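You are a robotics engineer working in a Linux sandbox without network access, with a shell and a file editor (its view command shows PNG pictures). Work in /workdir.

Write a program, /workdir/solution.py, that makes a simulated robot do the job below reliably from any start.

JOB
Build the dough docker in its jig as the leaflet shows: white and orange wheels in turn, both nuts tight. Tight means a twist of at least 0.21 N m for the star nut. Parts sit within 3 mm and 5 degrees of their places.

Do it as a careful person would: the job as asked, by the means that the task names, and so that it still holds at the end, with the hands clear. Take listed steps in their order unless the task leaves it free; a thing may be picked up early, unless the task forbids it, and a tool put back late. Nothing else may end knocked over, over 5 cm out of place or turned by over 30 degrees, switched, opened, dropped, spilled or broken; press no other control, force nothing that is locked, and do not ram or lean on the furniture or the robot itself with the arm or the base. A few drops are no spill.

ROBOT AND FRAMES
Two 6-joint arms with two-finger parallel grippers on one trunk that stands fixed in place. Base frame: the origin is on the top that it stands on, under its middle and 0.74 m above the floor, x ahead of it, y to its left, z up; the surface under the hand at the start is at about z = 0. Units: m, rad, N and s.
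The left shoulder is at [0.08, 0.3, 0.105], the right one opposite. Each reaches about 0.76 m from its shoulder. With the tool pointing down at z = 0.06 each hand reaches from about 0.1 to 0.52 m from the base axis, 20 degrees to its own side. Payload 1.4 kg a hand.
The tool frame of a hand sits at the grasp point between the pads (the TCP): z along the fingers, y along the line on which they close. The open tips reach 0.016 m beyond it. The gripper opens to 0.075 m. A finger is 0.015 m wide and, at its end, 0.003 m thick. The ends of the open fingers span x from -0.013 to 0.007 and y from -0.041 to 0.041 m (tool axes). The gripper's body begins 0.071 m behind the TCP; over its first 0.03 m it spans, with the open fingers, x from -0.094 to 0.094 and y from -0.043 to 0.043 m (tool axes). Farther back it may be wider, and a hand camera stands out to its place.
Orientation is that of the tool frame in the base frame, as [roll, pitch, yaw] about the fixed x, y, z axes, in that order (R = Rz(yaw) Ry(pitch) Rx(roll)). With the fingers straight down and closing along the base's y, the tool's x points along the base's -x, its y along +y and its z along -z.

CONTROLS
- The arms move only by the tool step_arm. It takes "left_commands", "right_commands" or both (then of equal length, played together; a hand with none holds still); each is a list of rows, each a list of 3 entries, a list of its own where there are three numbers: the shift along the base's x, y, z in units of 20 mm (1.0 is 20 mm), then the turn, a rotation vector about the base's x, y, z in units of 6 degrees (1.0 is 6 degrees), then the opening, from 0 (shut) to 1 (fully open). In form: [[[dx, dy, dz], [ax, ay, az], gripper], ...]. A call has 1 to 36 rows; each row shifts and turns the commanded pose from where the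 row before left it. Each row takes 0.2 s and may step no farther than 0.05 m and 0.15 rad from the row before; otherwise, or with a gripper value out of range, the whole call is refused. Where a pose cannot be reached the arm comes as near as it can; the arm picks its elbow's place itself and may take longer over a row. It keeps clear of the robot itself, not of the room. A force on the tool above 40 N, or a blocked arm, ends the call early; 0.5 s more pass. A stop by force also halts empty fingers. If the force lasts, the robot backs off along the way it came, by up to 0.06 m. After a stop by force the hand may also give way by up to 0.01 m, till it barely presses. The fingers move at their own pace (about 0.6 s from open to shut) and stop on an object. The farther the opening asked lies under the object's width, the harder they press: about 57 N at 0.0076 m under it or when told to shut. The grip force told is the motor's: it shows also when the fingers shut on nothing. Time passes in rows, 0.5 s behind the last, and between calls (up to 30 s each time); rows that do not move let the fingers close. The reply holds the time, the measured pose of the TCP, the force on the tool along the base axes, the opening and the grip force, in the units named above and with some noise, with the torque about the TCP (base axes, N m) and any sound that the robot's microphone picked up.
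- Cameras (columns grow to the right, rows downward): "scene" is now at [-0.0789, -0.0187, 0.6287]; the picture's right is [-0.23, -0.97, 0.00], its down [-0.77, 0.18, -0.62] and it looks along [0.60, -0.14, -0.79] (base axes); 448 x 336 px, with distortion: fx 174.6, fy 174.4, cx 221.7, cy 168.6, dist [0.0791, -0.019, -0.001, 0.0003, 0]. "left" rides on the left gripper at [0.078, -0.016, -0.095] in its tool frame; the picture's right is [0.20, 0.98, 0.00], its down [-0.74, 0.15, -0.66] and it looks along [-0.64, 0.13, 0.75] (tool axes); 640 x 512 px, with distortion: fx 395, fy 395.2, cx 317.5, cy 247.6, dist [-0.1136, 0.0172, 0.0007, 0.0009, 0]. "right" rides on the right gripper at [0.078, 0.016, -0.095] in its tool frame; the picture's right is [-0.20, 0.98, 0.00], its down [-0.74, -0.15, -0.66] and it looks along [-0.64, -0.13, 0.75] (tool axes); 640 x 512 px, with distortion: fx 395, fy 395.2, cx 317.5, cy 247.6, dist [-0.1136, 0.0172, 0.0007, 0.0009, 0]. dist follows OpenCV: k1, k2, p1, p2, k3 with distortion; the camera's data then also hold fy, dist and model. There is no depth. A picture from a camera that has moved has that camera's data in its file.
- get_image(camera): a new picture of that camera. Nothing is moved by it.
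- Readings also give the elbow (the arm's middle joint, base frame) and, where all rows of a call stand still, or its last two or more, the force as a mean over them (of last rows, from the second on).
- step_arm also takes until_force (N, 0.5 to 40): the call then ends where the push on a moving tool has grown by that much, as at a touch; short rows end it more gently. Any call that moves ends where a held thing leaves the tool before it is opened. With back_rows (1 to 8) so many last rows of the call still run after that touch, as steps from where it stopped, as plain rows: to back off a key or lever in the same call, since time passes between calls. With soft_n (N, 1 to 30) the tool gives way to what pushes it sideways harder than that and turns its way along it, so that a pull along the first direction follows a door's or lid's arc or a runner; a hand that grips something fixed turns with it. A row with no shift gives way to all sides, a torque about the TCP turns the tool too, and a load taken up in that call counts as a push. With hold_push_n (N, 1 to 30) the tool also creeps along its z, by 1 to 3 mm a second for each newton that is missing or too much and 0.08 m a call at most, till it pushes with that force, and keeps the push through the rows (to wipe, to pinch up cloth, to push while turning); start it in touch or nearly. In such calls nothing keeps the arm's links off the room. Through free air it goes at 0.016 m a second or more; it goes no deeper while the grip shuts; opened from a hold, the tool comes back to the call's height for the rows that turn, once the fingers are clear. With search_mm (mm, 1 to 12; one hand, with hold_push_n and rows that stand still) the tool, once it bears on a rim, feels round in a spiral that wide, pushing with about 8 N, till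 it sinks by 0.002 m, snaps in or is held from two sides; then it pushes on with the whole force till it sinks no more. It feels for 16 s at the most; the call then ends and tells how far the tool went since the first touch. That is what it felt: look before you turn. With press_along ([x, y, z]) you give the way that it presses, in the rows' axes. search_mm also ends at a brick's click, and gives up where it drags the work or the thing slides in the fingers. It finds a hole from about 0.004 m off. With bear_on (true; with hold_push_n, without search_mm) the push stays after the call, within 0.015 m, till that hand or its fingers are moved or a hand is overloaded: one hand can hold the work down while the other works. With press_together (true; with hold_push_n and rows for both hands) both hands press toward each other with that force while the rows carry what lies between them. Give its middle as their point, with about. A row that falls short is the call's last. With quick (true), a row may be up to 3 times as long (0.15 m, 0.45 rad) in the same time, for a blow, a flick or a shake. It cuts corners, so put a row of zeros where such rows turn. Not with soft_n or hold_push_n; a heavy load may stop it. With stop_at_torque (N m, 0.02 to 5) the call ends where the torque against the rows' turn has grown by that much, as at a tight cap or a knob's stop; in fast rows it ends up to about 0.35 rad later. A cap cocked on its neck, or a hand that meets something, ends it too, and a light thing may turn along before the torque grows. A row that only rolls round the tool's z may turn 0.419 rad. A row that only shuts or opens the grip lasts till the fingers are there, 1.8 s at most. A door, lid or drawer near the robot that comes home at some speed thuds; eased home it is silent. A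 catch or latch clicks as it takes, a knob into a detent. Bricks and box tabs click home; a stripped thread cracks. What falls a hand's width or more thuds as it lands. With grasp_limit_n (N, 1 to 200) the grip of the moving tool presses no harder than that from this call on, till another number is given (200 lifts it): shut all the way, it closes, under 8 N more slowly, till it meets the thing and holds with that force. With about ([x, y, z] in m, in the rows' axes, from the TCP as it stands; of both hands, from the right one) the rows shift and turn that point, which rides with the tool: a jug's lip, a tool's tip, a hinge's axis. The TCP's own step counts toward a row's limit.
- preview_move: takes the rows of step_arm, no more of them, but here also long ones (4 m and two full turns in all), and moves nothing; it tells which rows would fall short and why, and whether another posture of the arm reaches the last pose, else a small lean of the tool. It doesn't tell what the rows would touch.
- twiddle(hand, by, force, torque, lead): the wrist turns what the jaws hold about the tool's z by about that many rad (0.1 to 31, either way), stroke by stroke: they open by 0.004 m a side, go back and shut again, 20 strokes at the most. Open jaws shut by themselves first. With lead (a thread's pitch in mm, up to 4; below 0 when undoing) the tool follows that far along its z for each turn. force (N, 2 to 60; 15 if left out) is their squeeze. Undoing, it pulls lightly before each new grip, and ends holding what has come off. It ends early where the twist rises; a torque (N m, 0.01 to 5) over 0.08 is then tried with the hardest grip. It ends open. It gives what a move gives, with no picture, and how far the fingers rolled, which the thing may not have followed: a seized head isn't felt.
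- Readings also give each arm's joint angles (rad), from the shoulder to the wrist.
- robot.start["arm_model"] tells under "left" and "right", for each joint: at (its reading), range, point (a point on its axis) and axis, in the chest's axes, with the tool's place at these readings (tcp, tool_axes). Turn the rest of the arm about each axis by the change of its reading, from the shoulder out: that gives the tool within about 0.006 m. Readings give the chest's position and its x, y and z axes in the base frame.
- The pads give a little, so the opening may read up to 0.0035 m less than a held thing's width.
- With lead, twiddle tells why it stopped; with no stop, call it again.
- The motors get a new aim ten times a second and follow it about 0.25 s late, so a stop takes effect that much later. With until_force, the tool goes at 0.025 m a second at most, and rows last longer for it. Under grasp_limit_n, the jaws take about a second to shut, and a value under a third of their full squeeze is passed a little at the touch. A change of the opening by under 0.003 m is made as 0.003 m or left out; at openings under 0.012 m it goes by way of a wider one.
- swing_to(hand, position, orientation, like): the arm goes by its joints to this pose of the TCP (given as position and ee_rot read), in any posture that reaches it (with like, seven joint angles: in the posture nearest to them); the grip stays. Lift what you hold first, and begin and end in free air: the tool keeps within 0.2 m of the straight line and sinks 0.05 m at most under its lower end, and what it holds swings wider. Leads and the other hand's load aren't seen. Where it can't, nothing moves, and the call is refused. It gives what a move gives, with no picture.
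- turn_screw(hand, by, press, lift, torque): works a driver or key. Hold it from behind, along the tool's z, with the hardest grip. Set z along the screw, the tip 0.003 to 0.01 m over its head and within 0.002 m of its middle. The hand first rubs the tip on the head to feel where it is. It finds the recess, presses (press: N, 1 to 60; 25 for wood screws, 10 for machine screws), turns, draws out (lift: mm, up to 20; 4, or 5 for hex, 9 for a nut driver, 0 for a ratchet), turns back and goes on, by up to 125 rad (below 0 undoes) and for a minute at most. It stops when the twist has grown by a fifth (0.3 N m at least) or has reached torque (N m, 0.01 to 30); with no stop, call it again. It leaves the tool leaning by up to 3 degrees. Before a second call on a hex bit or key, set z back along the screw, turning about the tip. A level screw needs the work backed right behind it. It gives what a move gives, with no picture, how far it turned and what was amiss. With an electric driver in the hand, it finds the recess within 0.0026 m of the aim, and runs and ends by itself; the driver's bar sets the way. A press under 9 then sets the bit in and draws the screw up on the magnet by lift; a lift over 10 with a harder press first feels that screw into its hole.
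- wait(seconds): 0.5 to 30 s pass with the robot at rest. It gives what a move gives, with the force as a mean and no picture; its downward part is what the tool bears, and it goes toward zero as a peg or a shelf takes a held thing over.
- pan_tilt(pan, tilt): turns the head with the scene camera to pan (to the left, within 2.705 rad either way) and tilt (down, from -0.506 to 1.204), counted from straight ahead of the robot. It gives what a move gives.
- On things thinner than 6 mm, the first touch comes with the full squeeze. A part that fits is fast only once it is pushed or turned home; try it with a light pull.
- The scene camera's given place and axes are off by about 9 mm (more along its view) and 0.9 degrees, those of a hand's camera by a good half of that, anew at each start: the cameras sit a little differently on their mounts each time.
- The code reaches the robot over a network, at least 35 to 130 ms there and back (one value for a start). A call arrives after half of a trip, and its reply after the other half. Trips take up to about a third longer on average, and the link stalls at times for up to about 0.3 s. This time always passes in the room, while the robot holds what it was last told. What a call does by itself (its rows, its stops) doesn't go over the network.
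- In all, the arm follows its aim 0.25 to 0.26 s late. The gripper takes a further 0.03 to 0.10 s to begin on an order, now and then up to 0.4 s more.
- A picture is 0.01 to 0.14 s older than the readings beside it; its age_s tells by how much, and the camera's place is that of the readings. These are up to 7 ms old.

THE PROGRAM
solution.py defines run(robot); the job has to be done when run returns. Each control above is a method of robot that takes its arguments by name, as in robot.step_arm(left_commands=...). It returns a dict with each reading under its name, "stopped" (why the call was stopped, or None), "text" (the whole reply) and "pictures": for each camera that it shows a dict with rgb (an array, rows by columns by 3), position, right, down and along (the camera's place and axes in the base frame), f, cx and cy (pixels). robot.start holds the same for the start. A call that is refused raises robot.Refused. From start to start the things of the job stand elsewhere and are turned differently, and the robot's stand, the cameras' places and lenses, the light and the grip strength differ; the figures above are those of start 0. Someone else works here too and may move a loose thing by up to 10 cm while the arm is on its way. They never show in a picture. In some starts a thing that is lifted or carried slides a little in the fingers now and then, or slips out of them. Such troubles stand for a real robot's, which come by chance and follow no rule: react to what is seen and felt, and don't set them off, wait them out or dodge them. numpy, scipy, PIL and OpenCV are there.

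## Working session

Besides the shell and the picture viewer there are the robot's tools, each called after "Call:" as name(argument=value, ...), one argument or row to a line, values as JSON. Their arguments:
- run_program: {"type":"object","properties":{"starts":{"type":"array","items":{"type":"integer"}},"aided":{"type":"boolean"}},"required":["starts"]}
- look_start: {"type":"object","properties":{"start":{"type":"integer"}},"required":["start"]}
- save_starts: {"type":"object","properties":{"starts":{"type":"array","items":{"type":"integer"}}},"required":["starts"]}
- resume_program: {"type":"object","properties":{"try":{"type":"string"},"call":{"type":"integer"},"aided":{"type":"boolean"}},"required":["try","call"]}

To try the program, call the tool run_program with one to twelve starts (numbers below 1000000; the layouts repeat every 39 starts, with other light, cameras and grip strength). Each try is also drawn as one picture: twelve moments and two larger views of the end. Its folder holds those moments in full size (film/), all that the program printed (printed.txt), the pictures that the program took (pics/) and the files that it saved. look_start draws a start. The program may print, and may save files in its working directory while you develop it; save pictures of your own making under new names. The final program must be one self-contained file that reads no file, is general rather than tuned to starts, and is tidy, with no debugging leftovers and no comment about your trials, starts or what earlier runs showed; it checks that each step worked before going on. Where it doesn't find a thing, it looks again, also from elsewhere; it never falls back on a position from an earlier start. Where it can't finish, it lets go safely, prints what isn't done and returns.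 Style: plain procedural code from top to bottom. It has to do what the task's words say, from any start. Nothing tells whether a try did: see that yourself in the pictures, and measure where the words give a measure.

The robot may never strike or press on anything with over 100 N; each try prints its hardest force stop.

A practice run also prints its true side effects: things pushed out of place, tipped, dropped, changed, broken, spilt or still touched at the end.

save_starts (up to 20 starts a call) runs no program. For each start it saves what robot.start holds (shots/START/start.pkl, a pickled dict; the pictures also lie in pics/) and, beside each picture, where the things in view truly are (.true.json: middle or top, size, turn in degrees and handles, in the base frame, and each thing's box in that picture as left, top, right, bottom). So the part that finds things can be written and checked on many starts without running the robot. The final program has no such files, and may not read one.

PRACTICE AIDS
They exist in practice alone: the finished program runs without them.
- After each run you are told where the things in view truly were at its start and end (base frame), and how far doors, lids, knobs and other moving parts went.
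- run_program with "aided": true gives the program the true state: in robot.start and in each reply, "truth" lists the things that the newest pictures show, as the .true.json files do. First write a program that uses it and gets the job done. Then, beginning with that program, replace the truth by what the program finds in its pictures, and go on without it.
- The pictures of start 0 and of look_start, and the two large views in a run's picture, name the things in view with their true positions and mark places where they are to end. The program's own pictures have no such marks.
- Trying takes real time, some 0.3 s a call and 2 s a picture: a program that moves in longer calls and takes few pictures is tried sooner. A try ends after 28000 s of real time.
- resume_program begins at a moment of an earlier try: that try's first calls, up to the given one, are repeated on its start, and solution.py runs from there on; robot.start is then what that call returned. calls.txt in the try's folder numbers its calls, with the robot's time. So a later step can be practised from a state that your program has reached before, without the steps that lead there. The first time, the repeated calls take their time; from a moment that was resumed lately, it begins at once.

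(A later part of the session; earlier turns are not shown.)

```bash
cd /workdir && cat src/e_calib.py src/f_plan.py src/g_survey.py
```

```text
# ---------------------------------------------------------------- calibrating arms and cameras
# Every sighting of the jig or of a part that lies on the table tells something about the
# arms' errors. All of them are solved together with the jig's place by least squares.

VIEWS = []
WORLD = {"jig": None, "things": [], "hands": [], "places": [], "wall": np.full(200, 0.44), "bare": np.zeros((200, 80), bool)}
VIEW_SPREAD = np.array([0.09, 0.02, 0.02, 0.04, 0.04, 0.04]) * DEG  # of the joints, from one view to the next


def add_sighting(view, fit):
    """Keeps a fit as a measurement in the camera's frame. Of a part, only its height and lean are known."""
    covariance = np.linalg.inv(fit["information"] + np.eye(6))
    ray = np.r_[apply(inverse(fit["pose"]), view["camera"][:3, 3]), 0, 0, 0]
    doubt = np.array([0.3, 0.3, 0.25, 1.5, 1.5, 0.7] if fit["kind"] == "jig" else [1e3, 1e3, 0.25, 15, 15, 1e3]) / 1000
    doubt = np.diag(doubt ** 2) + np.outer(ray, ray) * 0.002 ** 2 * (fit["kind"] != "jig")
    view["sightings"].append({"of jig": fit["kind"] == "jig", "seen": inverse(view["camera"]) @ fit["pose"],
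                              "offset": covariance @ fit["pull"],
                              "whiten": np.linalg.cholesky(np.linalg.inv(covariance + doubt)).T})
    if not any(view is other for other in VIEWS):
        VIEWS.append(view)


def levelled(where, height=0.0):
    return pose([*where[:2, 3], height], turn(Z, np.arctan2(where[1, 0], where[0, 0])))


def effect(where, axes, pivots):
    """How turning about these axes moves a thing, as columns of six numbers in its own axes."""
    return np.c_[np.cross(axes, where[:3, 3] - pivots) @ where[:3, :3], axes @ where[:3, :3]].T


def effect_of_nudge(where, frame):
    return np.c_[np.r_[where[:3, :3].T @ frame[:3, :3], np.zeros((3, 3))], effect(where, frame[:3, :3].T, frame[:3, 3])]


def weighed(slope, values):
    """Whitened values, less the part that the joints' scatter explains."""
    wobble = slope[:, :6] * VIEW_SPREAD
    return np.linalg.solve(np.eye(len(slope)) + wobble @ wobble.T, values)


def view_equations(view, tolerance):
    """Misfits of a view's sightings and their slopes: by its arm's 30 errors, then by the jig's x, y and yaw.

    A sighting counts for less as its squared misfit passes the tolerance.
    """
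    hand, misfits, slopes = view["hand"], [], []
    place_view(view)
    _, places, axes = chain(hand, backward(hand, view["tool"]))
    for sighting in view["sightings"]:
        seen, whiten = view["camera"] @ sighting["seen"], sighting["whiten"]
        misfit = whiten @ (difference(seen, WORLD["jig"] if sighting["of jig"] else levelled(seen)) - sighting["offset"])
        slope = whiten @ np.hstack([effect(seen, axes, places) * cause for cause in error_causes(hand, view["motors"])]
                                   + [effect_of_nudge(seen, frame) for frame in (view["camera"], pose(BASE[hand]))]
                                   + [-np.eye(6)[:, [0, 1, 5]] * sighting["of jig"]])
        trust = 1 / np.sqrt(1 + misfit @ weighed(slope, misfit) / tolerance)
        sighting["surprise"] = misfit @ weighed(slope, misfit)  # DEV
        misfits.append(trust * misfit)
        slopes.append(trust * slope)
    return np.concatenate(misfits), np.vstack(slopes)


def calibrate(rounds=2, tolerance=25.0):
    for _ in range(rounds):
        stiffness = np.r_[ERROR_SPREAD.ravel(), ERROR_SPREAD.ravel(), 1, 1, 1] ** -2.0
        normal = np.diag(stiffness)
        pull = stiffness * np.r_[np.ravel([USUAL_ERRORS - ERRORS[hand] for hand in HANDS]), 0, 0, 0]
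        for view in filter(lambda view: view["sightings"], VIEWS):
            misfit, slope = view_equations(view, tolerance)
            columns = np.r_[np.arange(30) + 30 * HANDS.index(view["hand"]), 60:63]
            normal[np.ix_(columns, columns)] += slope.T @ weighed(slope, slope)
            pull[columns] += slope.T @ weighed(slope, misfit)
        step = np.linalg.solve(normal, pull)
        for i, hand in enumerate(HANDS):
            ERRORS[hand] += step[30 * i:30 * i + 30].reshape(5, 6)
        if WORLD["jig"] is not None:
            WORLD["jig"] = nudged(WORLD["jig"], np.r_[step[60:62], 0, 0, 0, step[62]])
    WORLD["normal"] = normal  # DEV
    for view in VIEWS:
        place_view(view)


# ---------------------------------------------------------------- keeping clear of things

LOW_THINGS = 0.055  # whatever else lies about near the parts is lower than this
MIRROR = {"left": np.ones(6), "right": np.array([-1, 1, 1, 1, -1, -1])}
PARKED = {hand: MIRROR[hand] * [0.6, -0.5, 0.1, 1.3, 0, 0] for hand in HANDS}
OTHER = {"left": "right", "right": "left"}
# Points on the robot: on the wrist's motors in the frame of the fourth link, all others in the tool frame.
MOTOR_SKIN = thinned(shape(lathe((31, 38), (31, 94), sides=12),
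                           lathe((33, -38), (33, 38), sides=12)[:, [0, 2, 1]] - 74 * X)["skin"], 0.014)
WRIST_SKIN = thinned(shape(box((-94, 10), (-50, 50), (-100, -59)), lathe((30, -190), (30, -100), sides=12) - 44 * X)["skin"],
                     0.011)
CAMERA_SKIN = thinned(shape(box((72, 104), (0, 32), (-122, -88)),
                            np.vstack([box([-15], (-4, 4), (-132, -124)), box([80], (12, 20), (-112, -104))]))["skin"], 0.011)
FINGER_SKIN = np.vstack([thinned(FINGERS[1]["skin"], 0.009), FINGERS[1]["skin"][FINGERS[1]["skin"][:, 2] > 0]])


def aimed(point, azimuth, tilt, pad=(0, 0, 0)):
    """Tool poses that bring a point of the pads to a point, pointing down and by `tilt` toward the azimuth."""
    return pose(point, turn(Z, azimuth) @ turn(Y, np.pi - tilt)) @ pose(-np.asarray(pad, float))


def raised(t, height):
    return pose(np.multiply.outer(height, Z)) @ t


def heading(t):
    return np.arctan2(t[..., 1, 0], t[..., 0, 0])


def placed_things(but=()):
    """Shapes and poses of the jig and of all known things that no hand holds."""
    skipped = list(but) + [arm["held"] for arm in ARM.values()]
    things = [(SHAPES[thing["kind"]], thing["pose"]) for thing in WORLD["things"]
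              if not any(thing is other for other in skipped)]
    return things + [(SHAPES["jig"], WORLD["jig"])] * (WORLD["jig"] is not None and "jig" not in skipped)


def room_at(points, obstacles, far=0.04):
    """Distance of points to the nearest obstacle, up to `far`."""
    flat = points.reshape(-1, 3)
    room = np.full(len(flat), far)
    low, high = flat.min(0), flat.max(0)
    for model, where in obstacles:
        middle = apply(where, model["middle"])
        if np.linalg.norm(middle - np.clip(middle, low, high)) < np.linalg.norm(model["half"]) + far:
            local = apply(inverse(where), flat)
            outside = np.linalg.norm(np.maximum(np.abs(local - model["middle"]) - model["half"], 0), axis=1)
            near = np.flatnonzero(outside < room)
            room[near] = np.minimum(room[near], np.maximum(distance_to(model, local[near]), outside[near] - 1e-9))
    return room.reshape(points.shape[:-1])


def rod_distance(points, a, b):
    a, along = a[..., None, :], (b - a)[..., None, :]
    share = np.clip(((points - a) * along).sum(-1) / (along * along).sum(-1), 0, 1)
    return np.linalg.norm(points - a - share[..., None] * along, axis=-1)


def cell_of(points):
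    """Row and column in the maps of the table, which have cells of a centimetre."""
    return np.clip((points[..., 1] * 100 + 100).astype(int), 0, 199), np.clip((points[..., 0] * 100).astype(int), 0, 79)


def room_from_robot(hand, q, own):
    """How far points of the tool frame stay from the robot itself, as it reckons it, while the other arm is parked."""
    tools, places, _ = chain(hand, q - ERRORS[hand][0], as_read=True)
    other_tool, other, _ = chain(OTHER[hand], PARKED[OTHER[hand]], as_read=True)
    rods = [(base + [-0.01, -0.06, 0.04], base + [-0.01, 0.06, 0.04], 0.058) for base in BASE.values()]
    rods += [(places[:, 1], places[:, 2], 0.046), (0 * Z, [-0.06, 0, 0.65], 0.06), (other[0], other[2], 0.07),
             (other[2], other[3], 0.08), (other[3], other_tool[:3, 3], 0.13)]
    points = apply(tools, own)
    return np.min([rod_distance(points, a, b).min(1) - radius for a, b, radius in rods], axis=0)


def clearance(hand, q, width, but=(), load=None, floor=None):
    """The room to spare at each row of joint angles, for the hand and for a load given by points in the tool frame.

    Fingers and load stay above `floor`. Without one they may go low, but rather not where the table is not bare.
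    """
    tools, places, _ = chain(hand, q)
    wrists = pose(places[:, 4], tools[:, :3, :3] @ TOOL_AT_ZERO.T @ turn(X, -q[:, 5]) @ turn(Z, -q[:, 4]))
    bulk = np.vstack([WRIST_SKIN, CAMERA_SKIN * [1, -1 if hand == "left" else 1, 1]])
    slim = np.vstack([(FINGER_SKIN + width / 2 * Y) * [1, side, 1] for side in (-1, 1)] + [load] * (load is not None))
    points = np.concatenate([apply(tools, slim), apply(tools, bulk), apply(wrists, MOTOR_SKIN)], axis=1)
    cells, heights, n = cell_of(points), points[..., 2], len(slim)
    from_table = heights - np.where(WORLD["bare"][cells], 0.008, LOW_THINGS)
    from_table[:, :n] = (heights[:, :n] - floor if floor is not None
                         else np.where(WORLD["bare"][cells][:, :n], 1, np.maximum(from_table[:, :n], 0.002)))
    before_leaflets = WORLD["wall"][cells[0]] + 0.25 * heights - points[..., 0] - 0.005
    doubt = np.r_[np.clip(0.1 * (0.005 - slim[:, 2]), 0, 0.004), [0.004] * len(bulk), [0.007] * len(MOTOR_SKIN)]
    from_things = room_at(points, placed_things(but)) - doubt
    return np.minimum(np.min([from_table, before_leaflets, from_things], axis=(0, 2)),
                      room_from_robot(hand, q, np.vstack([slim, bulk])[::2]))


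def load_of(hand):
    """Points on the thing that a hand holds, in the tool frame."""
    thing = ARM[hand]["held"]
    return None if thing is None else apply(thing["in hand"], thinned(SHAPES[thing["kind"]]["skin"], 0.006))


def route(hand, start, goal, margin=0.015):
    """Stops in joint space that lead from one posture to another, over the things; None if there are none."""
    def room(q):
        return clearance(hand, q, ARM[hand]["width"], load=load_of(hand), floor=LOW_THINGS - margin)

    def is_free(a, b):
        key = tuple(np.r_[a, b])
        if key not in known:
            q = np.linspace(a, b, int(np.abs(b - a).max() / 0.04) + 2)
            gaps = [np.linalg.norm(forward(hand, q)[:, :3, 3] - forward(hand, end)[:3, 3], axis=1) for end in (start, goal)]
            needed = np.minimum(np.min([end_room - 0.002 + 0.15 * gap for end_room, gap in zip(ends, gaps)], axis=0), margin)
            known[key] = (room(q) > needed).all()
        return known[key]

    known, ends, lifts = {}, room(np.array([start, goal])), (0, 0.12, 0.25, 0.45, 0.7, 1.0)
    for first, last, unfold in sorted(((a, b, c) for a in lifts for b in lifts for c in (0, 0.4, 0.8)), key=sum):
        up, down = start - first * np.eye(6)[1], goal - last * np.eye(6)[1]
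        stops = np.maximum([start, up] + [(up + down) / 2 - unfold * np.eye(6)[2]] * (unfold > 0) + [down, goal], LOW + 0.03)
        if is_free(*stops[:2]) and is_free(*stops[-2:]) and all(map(is_free, stops[1:-2], stops[2:-1])):
            return stops
    return None


def follow_route(robot, hand, goal):
    stops = route(hand, joints(hand), goal) if joint_margin(hand, goal) > 0 else None
    if stops is None:
        return False
    legs = [joint_line(hand, a, b) for a, b in zip(stops, stops[1:]) if np.abs(b - a).max() > 1e-6]
    return not legs or follow(robot, hand, np.vstack(legs + [goal]))


def park(robot, hand):
    return np.abs(joints(hand) - PARKED[hand]).max() < 0.1 or follow_route(robot, hand, PARKED[hand])


def travel(robot, hand, goal):
    """Takes the arm through free air to these joint angles, once the other one is out of the way."""
    return park(robot, OTHER[hand]) and follow_route(robot, hand, goal)


# ---------------------------------------------------------------- finding the jig and the parts

SWEEP = ([(q1, -0.2, 0, 1.42, 0.45, 1.57) for q1 in (0.9, 0.45, 0, -0.45, -0.9, -1.35)] + [(-1.35, -0.2, 0, 1.42, 0.85, 1.57)]
         + [(q1, 0.25, -0.55, 1.42, -0.45, -1.57) for q1 in (-0.6, -0.15, 0.3, 0.75, 1.2)]
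         + [(q1, -0.5, 0.15, 1.41, 0, -1.85) for q1 in (1.05, 0.35, -0.35, -1.05)])
IN_RACK = [{"kind": "bolt", "colour": None, "slot": pose([x, 0, 0.008])} for x in (-0.06, -0.015)] + [
    {"kind": "handle", "colour": "blue", "slot": pose([0.04, 0, 0.024])}]


def look(robot, hand):
    view = make_view(hand, robot.get_image(camera=hand)["pictures"][hand])
    ARM[hand]["motors"] = view["motors"]
    return view


def in_the_way(view, but=()):
    """All that may hide something in a view."""
    held = ARM[view["hand"]]["held"]
    riding = gripper(view["width"])
    if held is not None and not any(held is thing for thing in but):
        riding.append((SHAPES[held["kind"]], held["in hand"]))
    return [(model, view["tool"] @ place) for model, place in riding] + placed_things(but)


def table_around(view, fit):
    """The share of bare table in a ring round a thing."""
    model = SHAPES[fit["kind"]]
    ring = lathe((1, 0), sides=40) * (1.15 * model["half"] + 0.006) + model["middle"] * [1, 1, 0]
    ring = ring[unhidden(view, model, fit["pose"], ring, in_the_way(view))]
    u, v = to_pixels(view, apply(fit["pose"], ring)).round().astype(int).T
    return (colour_map(view, "table") + colour_map(view, "wood"))[v, u].sum() / (len(ring) + 1)


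def things_in(view, spread, kinds=KINDS):
    """Fits of the things that stand on the table in a view, apart from those known already and those far from the jig."""
    return [fit for kind, colour in kinds for fit in detect(view, kind, colour, spread, in_the_way(view))
            if table_around(view, fit) > 0.5
            and (WORLD["jig"] is None or np.linalg.norm(fit["pose"][:3, 3] - WORLD["jig"][:3, 3]) < 0.6)]


def agreed(fits, within=0.035):
    """The best fit of each thing that was seen, the best attested first."""
    groups = []
    for fit in sorted(fits, key=lambda fit: -fit["score"] * fit["count"] ** 0.25):
        near = [group for group in groups if np.linalg.norm(group[0]["pose"][:2, 3] - fit["pose"][:2, 3]) < within]
        near[0].append(fit) if near else groups.append([fit])
    return [group[0] for group in sorted(groups, key=lambda group: -sum(fit["score"] - 0.45 for fit in group))]


def sweep(robot, hand, shift=0.0):
    """Pictures of the table on one side, from high above."""
    views = []
    for q in SWEEP:
        follow(robot, hand, joint_line(hand, joints(hand), MIRROR[hand] * (q + shift * np.eye(6)[0])))
        views.append(look(robot, hand))
    return views


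def calibrate_on_table(views):
    """A first calibration: the parts lie level on the table, and the jig is the same in all views."""
    for stage, spread in enumerate((standing(0.02, 0.05), standing(0.006, 0.02))):
        for view in views:
            place_view(view)
            view["sightings"].clear()
            for fit in things_in(view, spread):
                add_sighting(view, fit)
        if stage:
            jigs = [(view, fit) for view in views
                    for fit in detect(view, "jig", "brown", spread, in_the_way(view, ["jig"]))]
            if jigs and WORLD["jig"] is None:
                WORLD["jig"] = levelled(agreed([fit for _, fit in jigs])[0]["pose"])
            for view, fit in jigs:
                if np.linalg.norm(fit["pose"][:2, 3] - WORLD["jig"][:2, 3]) < 0.04:
                    add_sighting(view, fit)
        calibrate(2, 1e4)
        calibrate(4)


def area_between(places, grow):
    """A map of the table that marks the area between some places, grown by so many centimetres."""
    area = np.zeros((200, 80), np.uint8)
    cv2.fillConvexPoly(area, cv2.convexHull(np.transpose(cell_of(np.array(places))[::-1]).astype(np.int32)), 1)
    return cv2.distanceTransform(1 - area, cv2.DIST_L2, 3) <= grow


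def map_table(views):
    """Maps where the table is bare but for the job's things, and at which x it ends at a leaflet.

    Colour cannot tell wooden things or the floor from the table, so only the area between the job's things is trusted.
    """
    x, y = np.meshgrid(np.arange(80) / 100 + 0.005, np.arange(200) / 100 - 0.995)
    cells = np.c_[x.ravel(), y.ravel(), 0 * x.ravel()]
    bare = room_at(cells, placed_things()) < 0.025
    for view in views:
        pixels = to_pixels(view, cells)
        seen = in_picture(pixels)
        u, v = pixels[seen].round().astype(int).T
        bare[seen] |= cv2.medianBlur(colour_map(view, "table"), 5)[v, u] > 0
    bare = cv2.erode(cv2.medianBlur(bare.reshape(x.shape).astype(np.uint8), 3), np.ones((3, 3)))
    _, patches, stats, _ = cv2.connectedComponentsWithStats(bare, connectivity=4)
    bare = (bare > 0) & (stats[patches, 4] > 150)
    WORLD["wall"] = np.clip((x * bare).max(1) + 0.005, 0.44, 0.72)
    WORLD["places"] = WORLD["places"] + [where[:3, 3] for _, where in placed_things()]
    WORLD["bare"] = bare & area_between(WORLD["places"] + [BASE[hand] for hand in WORLD["hands"]], 5)


def loose(kind, colour):
    return [thing for thing in WORLD["things"] if (thing["kind"], thing["colour"]) == (kind, colour) and "seat" not in thing]


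def seated(kind):
    return [thing for thing in WORLD["things"] if thing["kind"] == kind and "seat" in thing]


def list_things(views):
    """Lists the loose things anew, from pictures of the table. True if no part is missing."""
    things = WORLD["things"]
    things[:] = [thing for thing in things if "seat" in thing]
    spread = standing(0.003, 0.01)
    racks = agreed([fit for view in views for fit in things_in(view, spread, [("rack", "wood")])])
    for rack in racks[:1]:
        where = levelled(rack["pose"])
        things.append({"kind": "rack", "colour": "wood", "pose": where})
        things += [dict(slot, pose=where @ slot["slot"]) for slot in IN_RACK]
    found = agreed([fit for view in views for fit in things_in(view, spread)])
    for (kind, colour), count in zip(KINDS, (3, 2, 2, 2)):
        count -= sum(thing["colour"] == colour for thing in seated(kind))
        things += [{"kind": kind, "colour": colour, "pose": levelled(fit["pose"])}
                   for fit in found if fit["colour"] == colour][:count]
    return len(things) == 13


def postures_seeing(hand, points, nearest, farthest, margin, count=20000):
    """Postures with room to spare from which the hand's camera sees all these points beside the fingers."""
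    random, middle = np.random.default_rng(0), points.mean(0)
    azimuth, tilt, roll = random.uniform([-np.pi, 0, -0.6], [np.pi, 1.1, 0.6], (count, 3)).T
    cameras = pose(middle, turn(Z, azimuth) @ turn(X, np.pi + tilt) @ turn(Z, roll))
    rays = np.c_[random.uniform([-0.45, -0.45], [0.45, -0.05], (count, 2)), np.ones(count)]
    rays *= (random.uniform(nearest, farthest, count) / np.linalg.norm(rays, axis=1))[:, None]
    cameras = cameras @ pose(-rays)
    q = backward(hand, cameras @ inverse(mount(hand)))
    local = apply(inverse(cameras), points)
    slopes = local[..., :2] / local[..., 2:]
    q = q[(joint_margin(hand, q) > 0.1) & ((slopes > [-0.8, -0.6]) & (slopes < [0.8, 0.15])).all((1, 2))][:250]
    return q[clearance(hand, q, 0.075, load=load_of(hand), floor=LOW_THINGS) > margin] if len(q) else q


def sight_jig(view, radius=0.006):
    fit = fit_near(view, "jig", "brown", WORLD["jig"], radius, [0], standing(0.3 * radius, radius), in_the_way(view, ["jig"]))
    if fit:
        add_sighting(view, fit)
        calibrate(2)
    return fit


def calibrate_on_jig(robot, hand):
    """Looks at the jig from postures as unlike as can be, from afar at first."""
    corners = apply(WORLD["jig"], box((-0.085, 0.085), (-0.036, 0.036), [0.018]))
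    taken = [joints(hand)]
    for count, nearest, farthest, margin, radius in ((3, 0.23, 0.36, 0.03, 0.025), (7, 0.16, 0.3, 0.02, 0.012)):
        options = postures_seeing(hand, corners, nearest, farthest, margin)
        for _ in range(count * (len(options) > 0)):
            taken.append(options[np.linalg.norm((options[:, None] - taken) * [1, 1, 1, 1, 1, 0.5], axis=2).min(1).argmax()])
            if travel(robot, hand, taken[-1]):
                sight_jig(look(robot, hand), radius)


def look_around(robot, shift):
    """Finds all loose things anew. While one is missing, it looks from other places too."""
    views = []
    for shift in (shift, shift + 0.22):
        for hand in WORLD["hands"]:
            if all([park(robot, other) for other in WORLD["hands"]]):
                set_grip(robot, hand, 0)
                views += sweep(robot, hand, shift)
        if list_things(views):
            break
    if views:
        map_table(views)


def survey(robot):
    """Calibrates the arms that can reach the jig and finds the things."""
    take_readings(robot.start)
    for hand in HANDS:
        reset_command(robot, hand)
        follow(robot, hand, joint_line(hand, joints(hand), joints(hand) - [0, 0.5, 0, 0, 0, 0]))
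        set_grip(robot, hand, 0)
        follow(robot, hand, joint_line(hand, joints(hand), PARKED[hand]))
    views = []
    for hand in HANDS:
        if WORLD["jig"] is not None and np.linalg.norm(WORLD["jig"][:3, 3] - BASE[hand]) > 0.6:
            continue
        own = sweep(robot, hand)
        views += own
        WORLD["things"].clear()
        calibrate_on_table(own)
        WORLD["hands"].append(hand)
        list_things(views)
        map_table(views)
        if WORLD["jig"] is not None:
            set_grip(robot, hand, 0.075)
            calibrate_on_jig(robot, hand)
        park(robot, hand)
    for view in views:
        place_view(view)
    complete = list_things(views)
    WORLD["places"].clear()
    map_table(views)
    if not complete:
        look_around(robot, -0.11)
```

```bash
cd /workdir && cat src/h_grip.py src/i_take.py
```

```text
# ---------------------------------------------------------------- choosing how to hold a part

TIP = np.array([0.0003, 0, 0.0155])  # the middle of the fingertips' ends, which are 11 mm wide
JIG_TOP, BOLT_TOP = 0.018, 0.16
# width: between the pads; turns: how many turned poses look alike; azimuths, tilts: of the hand, in degrees;
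# spots: x and z on the part of the fingertips' lowest corner. The first tilts and spots are liked best.
GRIPS = {
    "bolt": dict(width=0.008, turns=4, azimuths=range(0, 360, 15), tilts=(16, 10, 20), spots=[(0, 0.086)]),
    "side arm": dict(width=0.0237, turns=2, azimuths=(0, 180), tilts=(24, 18, 30, 12, 36),
                     spots=[(0, 0.001), (-0.025, 0.001), (0.025, 0.001)]),
    "wheel": dict(width=0.03, turns=10, azimuths=range(0, 360, 36), tilts=(22, 28, 16, 34), spots=[(0, 0.0135)]),
    "handle": dict(width=0.0176, turns=1, azimuths=range(0, 360, 15), tilts=(35, 30, 40, 45, 50),
                   spots=[(0, 0.08), (0, 0.07), (0, 0.09)]),
    "nut": dict(width=0.03, turns=6, azimuths=range(30, 360, 60), tilts=(22, 16, 28, 34), spots=[(0, 0.004)]),
}
# What goes where, in the leaflet's order: kind, colour, x and z in the jig's frame.
STEPS = ([("bolt", None, x, 0.01) for x in POCKETS[::-1]] + [("side arm", "blue", np.mean(POCKETS), 0.018)]
         + [("wheel", ("white", "orange")[i % 2], POCKETS[0], 0.026 + 0.022 * i) for i in range(5)]
         + [("handle", "blue", POCKETS[1], 0.026), ("side arm", "blue", np.mean(POCKETS), 0.138)]
         + [("nut", "black", x, 0.146) for x in POCKETS[::-1]])


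def seat_of(step):
    return WORLD["jig"] @ pose([step[2], 0, step[3]])


def spun(t, angle):
    """A pose turned about its own z."""
    return t @ pose(rotation=turn(Z, angle))


def azimuth_of(tool):
    """The level direction, square to the closing of the jaws, that leads away from the hand's camera."""
    return np.arctan2(-tool[..., 0, 1], tool[..., 1, 1])


def holds_of(azimuths, tilts, spots, skews=(0,), **_):
    """Tool poses in the frame of a part that they hold, azimuth by azimuth, and how little each is liked."""
    a, t, s, k = np.indices((len(azimuths), len(tilts), len(spots), len(skews))).reshape(4, -1)
    tilt, skew, (x, z) = np.take(tilts, t) * DEG, np.take(skews, k) * DEG, np.take(spots, s, axis=0).T
    pad = 0.003 * np.clip(tilt / (15 * DEG), -1, 1)
    point = np.c_[x, 0 * x, z + (0.0055 - np.abs(pad)) * np.abs(np.sin(tilt))]
    holds = spun(np.eye(4), np.take(azimuths, a) * DEG) @ aimed(point, skew, tilt, TIP + np.outer(pad, X))
    return holds, 0.2 * t + 0.5 * (s > 0) + np.abs(skew) / (10 * DEG)


def opening(kind, hold=np.eye(4)):
    """How wide the jaws open to take a part."""
    return GRIPS[kind]["width"] + 0.012 + 0.045 * abs(hold[0, 1]) * (kind == "side arm")


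def hover_height(thing, tool):
    """How far over its grip the hand waits before it takes a thing, and lifts the thing afterwards."""
    top = max(apply(thing["pose"], SHAPES[thing["kind"]]["skin"])[:, 2].max(), 0.022)
    return top + 0.016 - apply(tool, TIP)[..., 2]


def entry_height(kind, seat):
    """How far over its seat a part is about to meet its pocket or its bolts."""
    return (JIG_TOP if kind == "bolt" else BOLT_TOP) - seat[2, 3]


def columns(hand, tools, heights, width, but):
    """Joint margins and room to spare for tool poses (rows) that are raised by several heights (columns)."""
    q = backward(hand, raised(tools[:, None], heights))
    margin = joint_margin(hand, q)
    room = np.full(margin.shape, -1.0)
    able = margin.min(1) > 0.04
    if able.any():
        room[able] = clearance(hand, q[able].reshape(-1, 6), width, but).reshape(able.sum(), -1)
    return margin, room


def strain(margin, room):
    """A cost that grows as the joints near their stops and as the room runs out."""
    cost = (0.12 / np.maximum(margin, 0.01)) ** 2 + (0.008 / np.maximum(room + 0.002, 1e-4)) ** 2
    return np.where((margin > 0.04) & (room > 0), cost, np.inf)


def picking_cost(hand, thing, tools):
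    heights = np.outer(hover_height(thing, tools), [0, 0.5, 1])
    margin, room = columns(hand, tools, heights, opening(thing["kind"]), [thing])
    return strain(margin.min(1), room.min(1))


def placing_cost(hand, thing, seat, tools):
    """The cost of tool poses that seat a part, and how far above its seat each has to let go of it."""
    kind = thing["kind"]
    top = entry_height(kind, seat) + 0.012
    heights = np.linspace(0, top, int(top / 0.005) + 2)
    margin, room = columns(hand, tools, heights[None], opening(kind), [thing])
    room = np.minimum.accumulate(room[:, ::-1], axis=1)[:, ::-1]
    may_drop = heights < (0.085 if kind in ("wheel", "side arm") else 0.001)
    cost = np.where(may_drop, strain(margin.min(1)[:, None], room) + (heights / 0.04) ** 2, np.inf)
    return cost.min(1), heights[cost.argmin(1)]


def choose_grip(thing, seat, attempt=0):
    """The cost, the hand and its pose on a part with which the part is best taken and seated.

    Later attempts come to other choices among the good ones.
    """
    grip, options = GRIPS[thing["kind"]], [(np.inf, None, None)]
    holds, dislike = holds_of(**grip)
    dislike = dislike + 2 * attempt * np.random.default_rng(attempt).random(len(holds))
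    for hand in WORLD["hands"]:
        cost = picking_cost(hand, thing, thing["pose"] @ holds) + dislike
        if np.isfinite(cost).any():
            cost += np.tile(placing_cost(hand, thing, seat, seat @ holds)[0].reshape(grip["turns"], -1).min(0), grip["turns"])
            options.append((cost.min(), hand, holds[cost.argmin()]))
    return min(options, key=lambda option: option[0])


def choose_turn(hand, seat):
    """The seat turned as suits the way the part is held, and the height at which to let go; None if nothing suits."""
    thing = ARM[hand]["held"]
    turns = GRIPS[thing["kind"]]["turns"]
    seats = spun(seat, np.arange(turns) * 2 * np.pi / turns)
    cost, drop = placing_cost(hand, thing, seat, seats @ inverse(thing["in hand"]))
    return (seats[cost.argmin()], drop[cost.argmin()]) if np.isfinite(cost.min()) else None


def choose_any_grip(thing):
    """Like choose_grip, for a flat part that is only to be moved on the table."""
    grip = dict(GRIPS[thing["kind"]], tilts=(10, 0, 20, -8, 28, -16, 35, -24, 42))
    if thing["kind"] == "side arm":
        grip["skews"] = (0, -15, 15, -30, 30, -45, 45)
    holds, dislike = holds_of(**grip)
    costs = [picking_cost(hand, thing, thing["pose"] @ holds) + dislike for hand in WORLD["hands"]]
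    which, best = np.unravel_index(np.argmin(costs), np.shape(costs))
    return costs[which][best], WORLD["hands"][which], holds[best]


def cost_beside_stack(thing):
    """The cost of taking a part when the docker stands in the jig."""
    things = WORLD["things"]
    WORLD["things"] = things + [{"kind": step[0], "pose": seat_of(step)} for step in STEPS[:-1]]
    holds, dislike = holds_of(**GRIPS[thing["kind"]])
    cost = min((picking_cost(hand, thing, thing["pose"] @ holds) + dislike).min() for hand in WORLD["hands"])
    WORLD["things"] = things
    return cost


def choose_spot(hand, thing, hold):
    """A free spot on the table where a part held like this can be put down and then be taken well."""
    x, y = np.meshgrid(np.arange(0.1, 0.44, 0.02), np.arange(-0.6, 0.7, 0.02))
    spots = np.c_[x.ravel(), y.ravel(), 0 * x.ravel()]
    gaps = room_at(spots, placed_things([thing]), 0.1)
    safe = cv2.erode(WORLD["bare"].astype(np.uint8), np.ones((9, 9))) * area_between(WORLD["places"], 0)
    free = (gaps > 0.05) & (safe[cell_of(spots)] > 0)
    ahead, place = spots - BASE[hand], thing["pose"]
    cost = np.abs(np.linalg.norm(ahead, axis=1) - 0.27) - 2 * gaps + 0.2 * np.linalg.norm(spots - place[:3, 3], axis=1)
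    best = (np.inf, None)
    for i in np.flatnonzero(free)[cost[free].argsort()][:60:3]:
        thing["pose"] = pose(spots[i], turn(Z, np.arctan2(ahead[i, 1], ahead[i, 0]) - azimuth_of(hold)))
        total = picking_cost(hand, thing, (thing["pose"] @ hold)[None])[0]
        total += cost_beside_stack(thing) if np.isfinite(total) else 0
        best = min(best, (total, thing["pose"]), key=lambda option: option[0])
        if total < 8:
            break
    thing["pose"] = place
    return best[1]


# ---------------------------------------------------------------- taking parts

def fit_thread(view, bolt, radius):
    """A standing bolt's pose, from the bright thread at its tip."""
    model, blockers = SHAPES["thread"], in_the_way(view, [bolt])
    where = search(view, model, bolt["pose"], radius, [0], None, blockers)
    spread = np.diag([0.0004, 0.0004, 0.0007, radius / 0.15, radius / 0.15, 0.001])
    fit = None if where is None else refine(view, model, where, bolt["pose"], spread, blockers, 2.5)
    return fit if fit and fit["score"] > 0.5 else None


def locate(view, thing, radius=0.012):
    """Finds a loose thing anew, near its known place."""
    kind = thing["kind"]
    if kind == "bolt":
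        fit = fit_thread(view, thing, radius)
    else:
        fit = fit_near(view, kind, thing["colour"], thing["pose"], radius, np.arange(-12, 13, 4) * DEG,
                       standing(0.0015, 0.02 if kind == "handle" else 0.008), in_the_way(view, [thing]))
    print("located", kind, fit and (round(float(fit["score"]), 2), mm(thing["pose"], fit["pose"])))  # DEV
    if fit:
        thing["pose"] = fit["pose"]
    return fit is not None


def upright(thing, height):
    """A thing's pose, set level without moving the point at this height on its axis."""
    point = apply(thing["pose"], height * Z)
    return pose(point - height * Z, turn(Z, heading(thing["pose"])))


def holding(hand):
    """Whether the jaws still have their part."""
    arm = ARM[hand]
    if arm["held"] is not None and arm["width"] < 0.5 * GRIPS[arm["held"]["kind"]]["width"]:
        print("The", arm["held"]["kind"], "has slipped out of the fingers.")
        arm["held"] = None
    return arm["held"] is not None


def held_pose(hand):
    return tool_pose(hand) @ ARM[hand]["held"]["in hand"]


def carrying(hand, where):
    """The tool pose that has the held part at this pose."""
    return where @ inverse(ARM[hand]["held"]["in hand"])


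def locate_in_hand(view):
    """Finds how the held part lies between the fingers, where it may have slid or swung."""
    if not holding(view["hand"]):
        return False
    thing = ARM[view["hand"]]["held"]
    model, blockers, expected = SHAPES[thing["kind"]], in_the_way(view, [thing]), view["tool"] @ thing["in hand"]
    pads = inverse(thing["in hand"]) @ pose(TIP)
    fits = []
    for doubt, swing, sink in [(1, 0, 0)] + [(3, swing, sink) for swing in (0, -6, 6, -12, 12) for sink in (0, 0.003, 0.006)]:
        spread = effect_of_nudge(np.eye(4), pads) * [0.002 * doubt, 0.0005, 0.002 * doubt, 0.012, 0.05 * doubt, 0.012]
        start = raised(expected @ pads @ pose(rotation=turn(Y, swing * DEG)) @ inverse(pads), -sink)
        if doubt > 1:
            start = search(view, model, start, 0.008, np.arange(-8, 9, 4) * DEG, thing["colour"], blockers)
        fit = None if start is None else refine(view, model, start, expected, np.c_[spread, 0.1 * np.eye(6)[5]], blockers, 5)
        fits.append((fit["score"] + 0.04 * (doubt == 1), fit["pose"]) if fit else (0, None))
        if fits[0][0] > 0.8:
            break
    score, where = max(fits, key=lambda fit: fit[0])
    print("in hand %.2f %.2f" % (fits[0][0], score), where is not None and mm(expected, where))  # DEV
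    if score > 0.4:
        thing["in hand"] = inverse(view["tool"]) @ where
    return score > 0.4


def lift_height(thing):
    """How far a thing goes straight up or down at its place on the table or in the rack."""
    return {"bolt": 0.03, "handle": 0.06}.get(thing["kind"], 0.025)


def take(robot, hand, thing, hold):
    """Picks a thing up with the hand at this pose on it. False if it is not there or does not come along."""
    kind, arm, height = thing["kind"], ARM[hand], apply(hold, TIP)[2]
    set_grip(robot, hand, opening(kind, hold))
    goal = upright(thing, height) @ hold
    for _ in range(3):
        expected, hover = goal, hover_height(thing, goal)
        if not travel(robot, hand, backward(hand, raised(goal, hover))) or not locate(look(robot, hand), thing):
            return False
        goal = upright(thing, height) @ hold
        if np.linalg.norm(goal[:3, 3] - expected[:3, 3]) < 0.005:
            break
    there = slide(robot, hand, raised(goal, hover - 0.004), free=True) and slide(robot, hand, raised(goal, 0.002), free=True)
    if there:
        settle(robot, hand, goal, TIP, (1.2, 1.2, 0.7), 4)
    print("at grip", mm(goal, tool_pose(hand)))  # DEV
    if not there or abs(set_grip(robot, hand, 0) + 0.001 - GRIPS[kind]["width"]) > 0.004:
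        set_grip(robot, hand, opening(kind, hold))
        lift(robot, hand, hover)
        return False
    thing["in hand"] = inverse(tool_pose(hand)) @ thing["pose"]
    thing["in hand"][1, 3] -= apply(thing["in hand"], height * Z)[1]
    arm["held"] = thing
    lift(robot, hand, lift_height(thing))
    IN_RACK[:] = [slot for slot in IN_RACK if slot["slot"] is not thing.get("slot")]
    return locate_in_hand(look(robot, hand))


def let_go(robot, hand, where, top=0.0):
    """Opens the jaws and lifts them over the part, which is then at this pose, and over the height `top`."""
    thing = ARM[hand]["held"]
    set_grip(robot, hand, opening(thing["kind"], inverse(thing["in hand"])))
    ARM[hand]["held"], thing["pose"] = None, where
    tool = tool_pose(hand)
    lift(robot, hand, max(hover_height(thing, tool), top + 0.016 - apply(tool, TIP)[2]))


def put_down(robot, hand, where):
    """Sets the held part on the table or back in the rack."""
    thing = ARM[hand]["held"]
    if travel(robot, hand, backward(hand, carrying(hand, raised(where, lift_height(thing))))) and holding(hand):
        slide(robot, hand, carrying(hand, raised(where, -0.001)), 0.004)
        let_go(robot, hand, where)
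        if "slot" in thing:
            IN_RACK.append({key: thing[key] for key in ("kind", "colour", "slot")})
        return True
    return False


def move_aside(robot, thing):
    """Moves a flat part that lies awkwardly to a spot where it can be taken well."""
    cost, hand, hold = choose_any_grip(thing)
    spot = choose_spot(hand, thing, hold) if np.isfinite(cost) else None
    print("move aside", thing["kind"], thing["pose"][:2, 3], cost, hand, spot is not None and spot[:2, 3])  # DEV
    return spot is not None and take(robot, hand, thing, hold) and put_down(robot, hand, spot)
```

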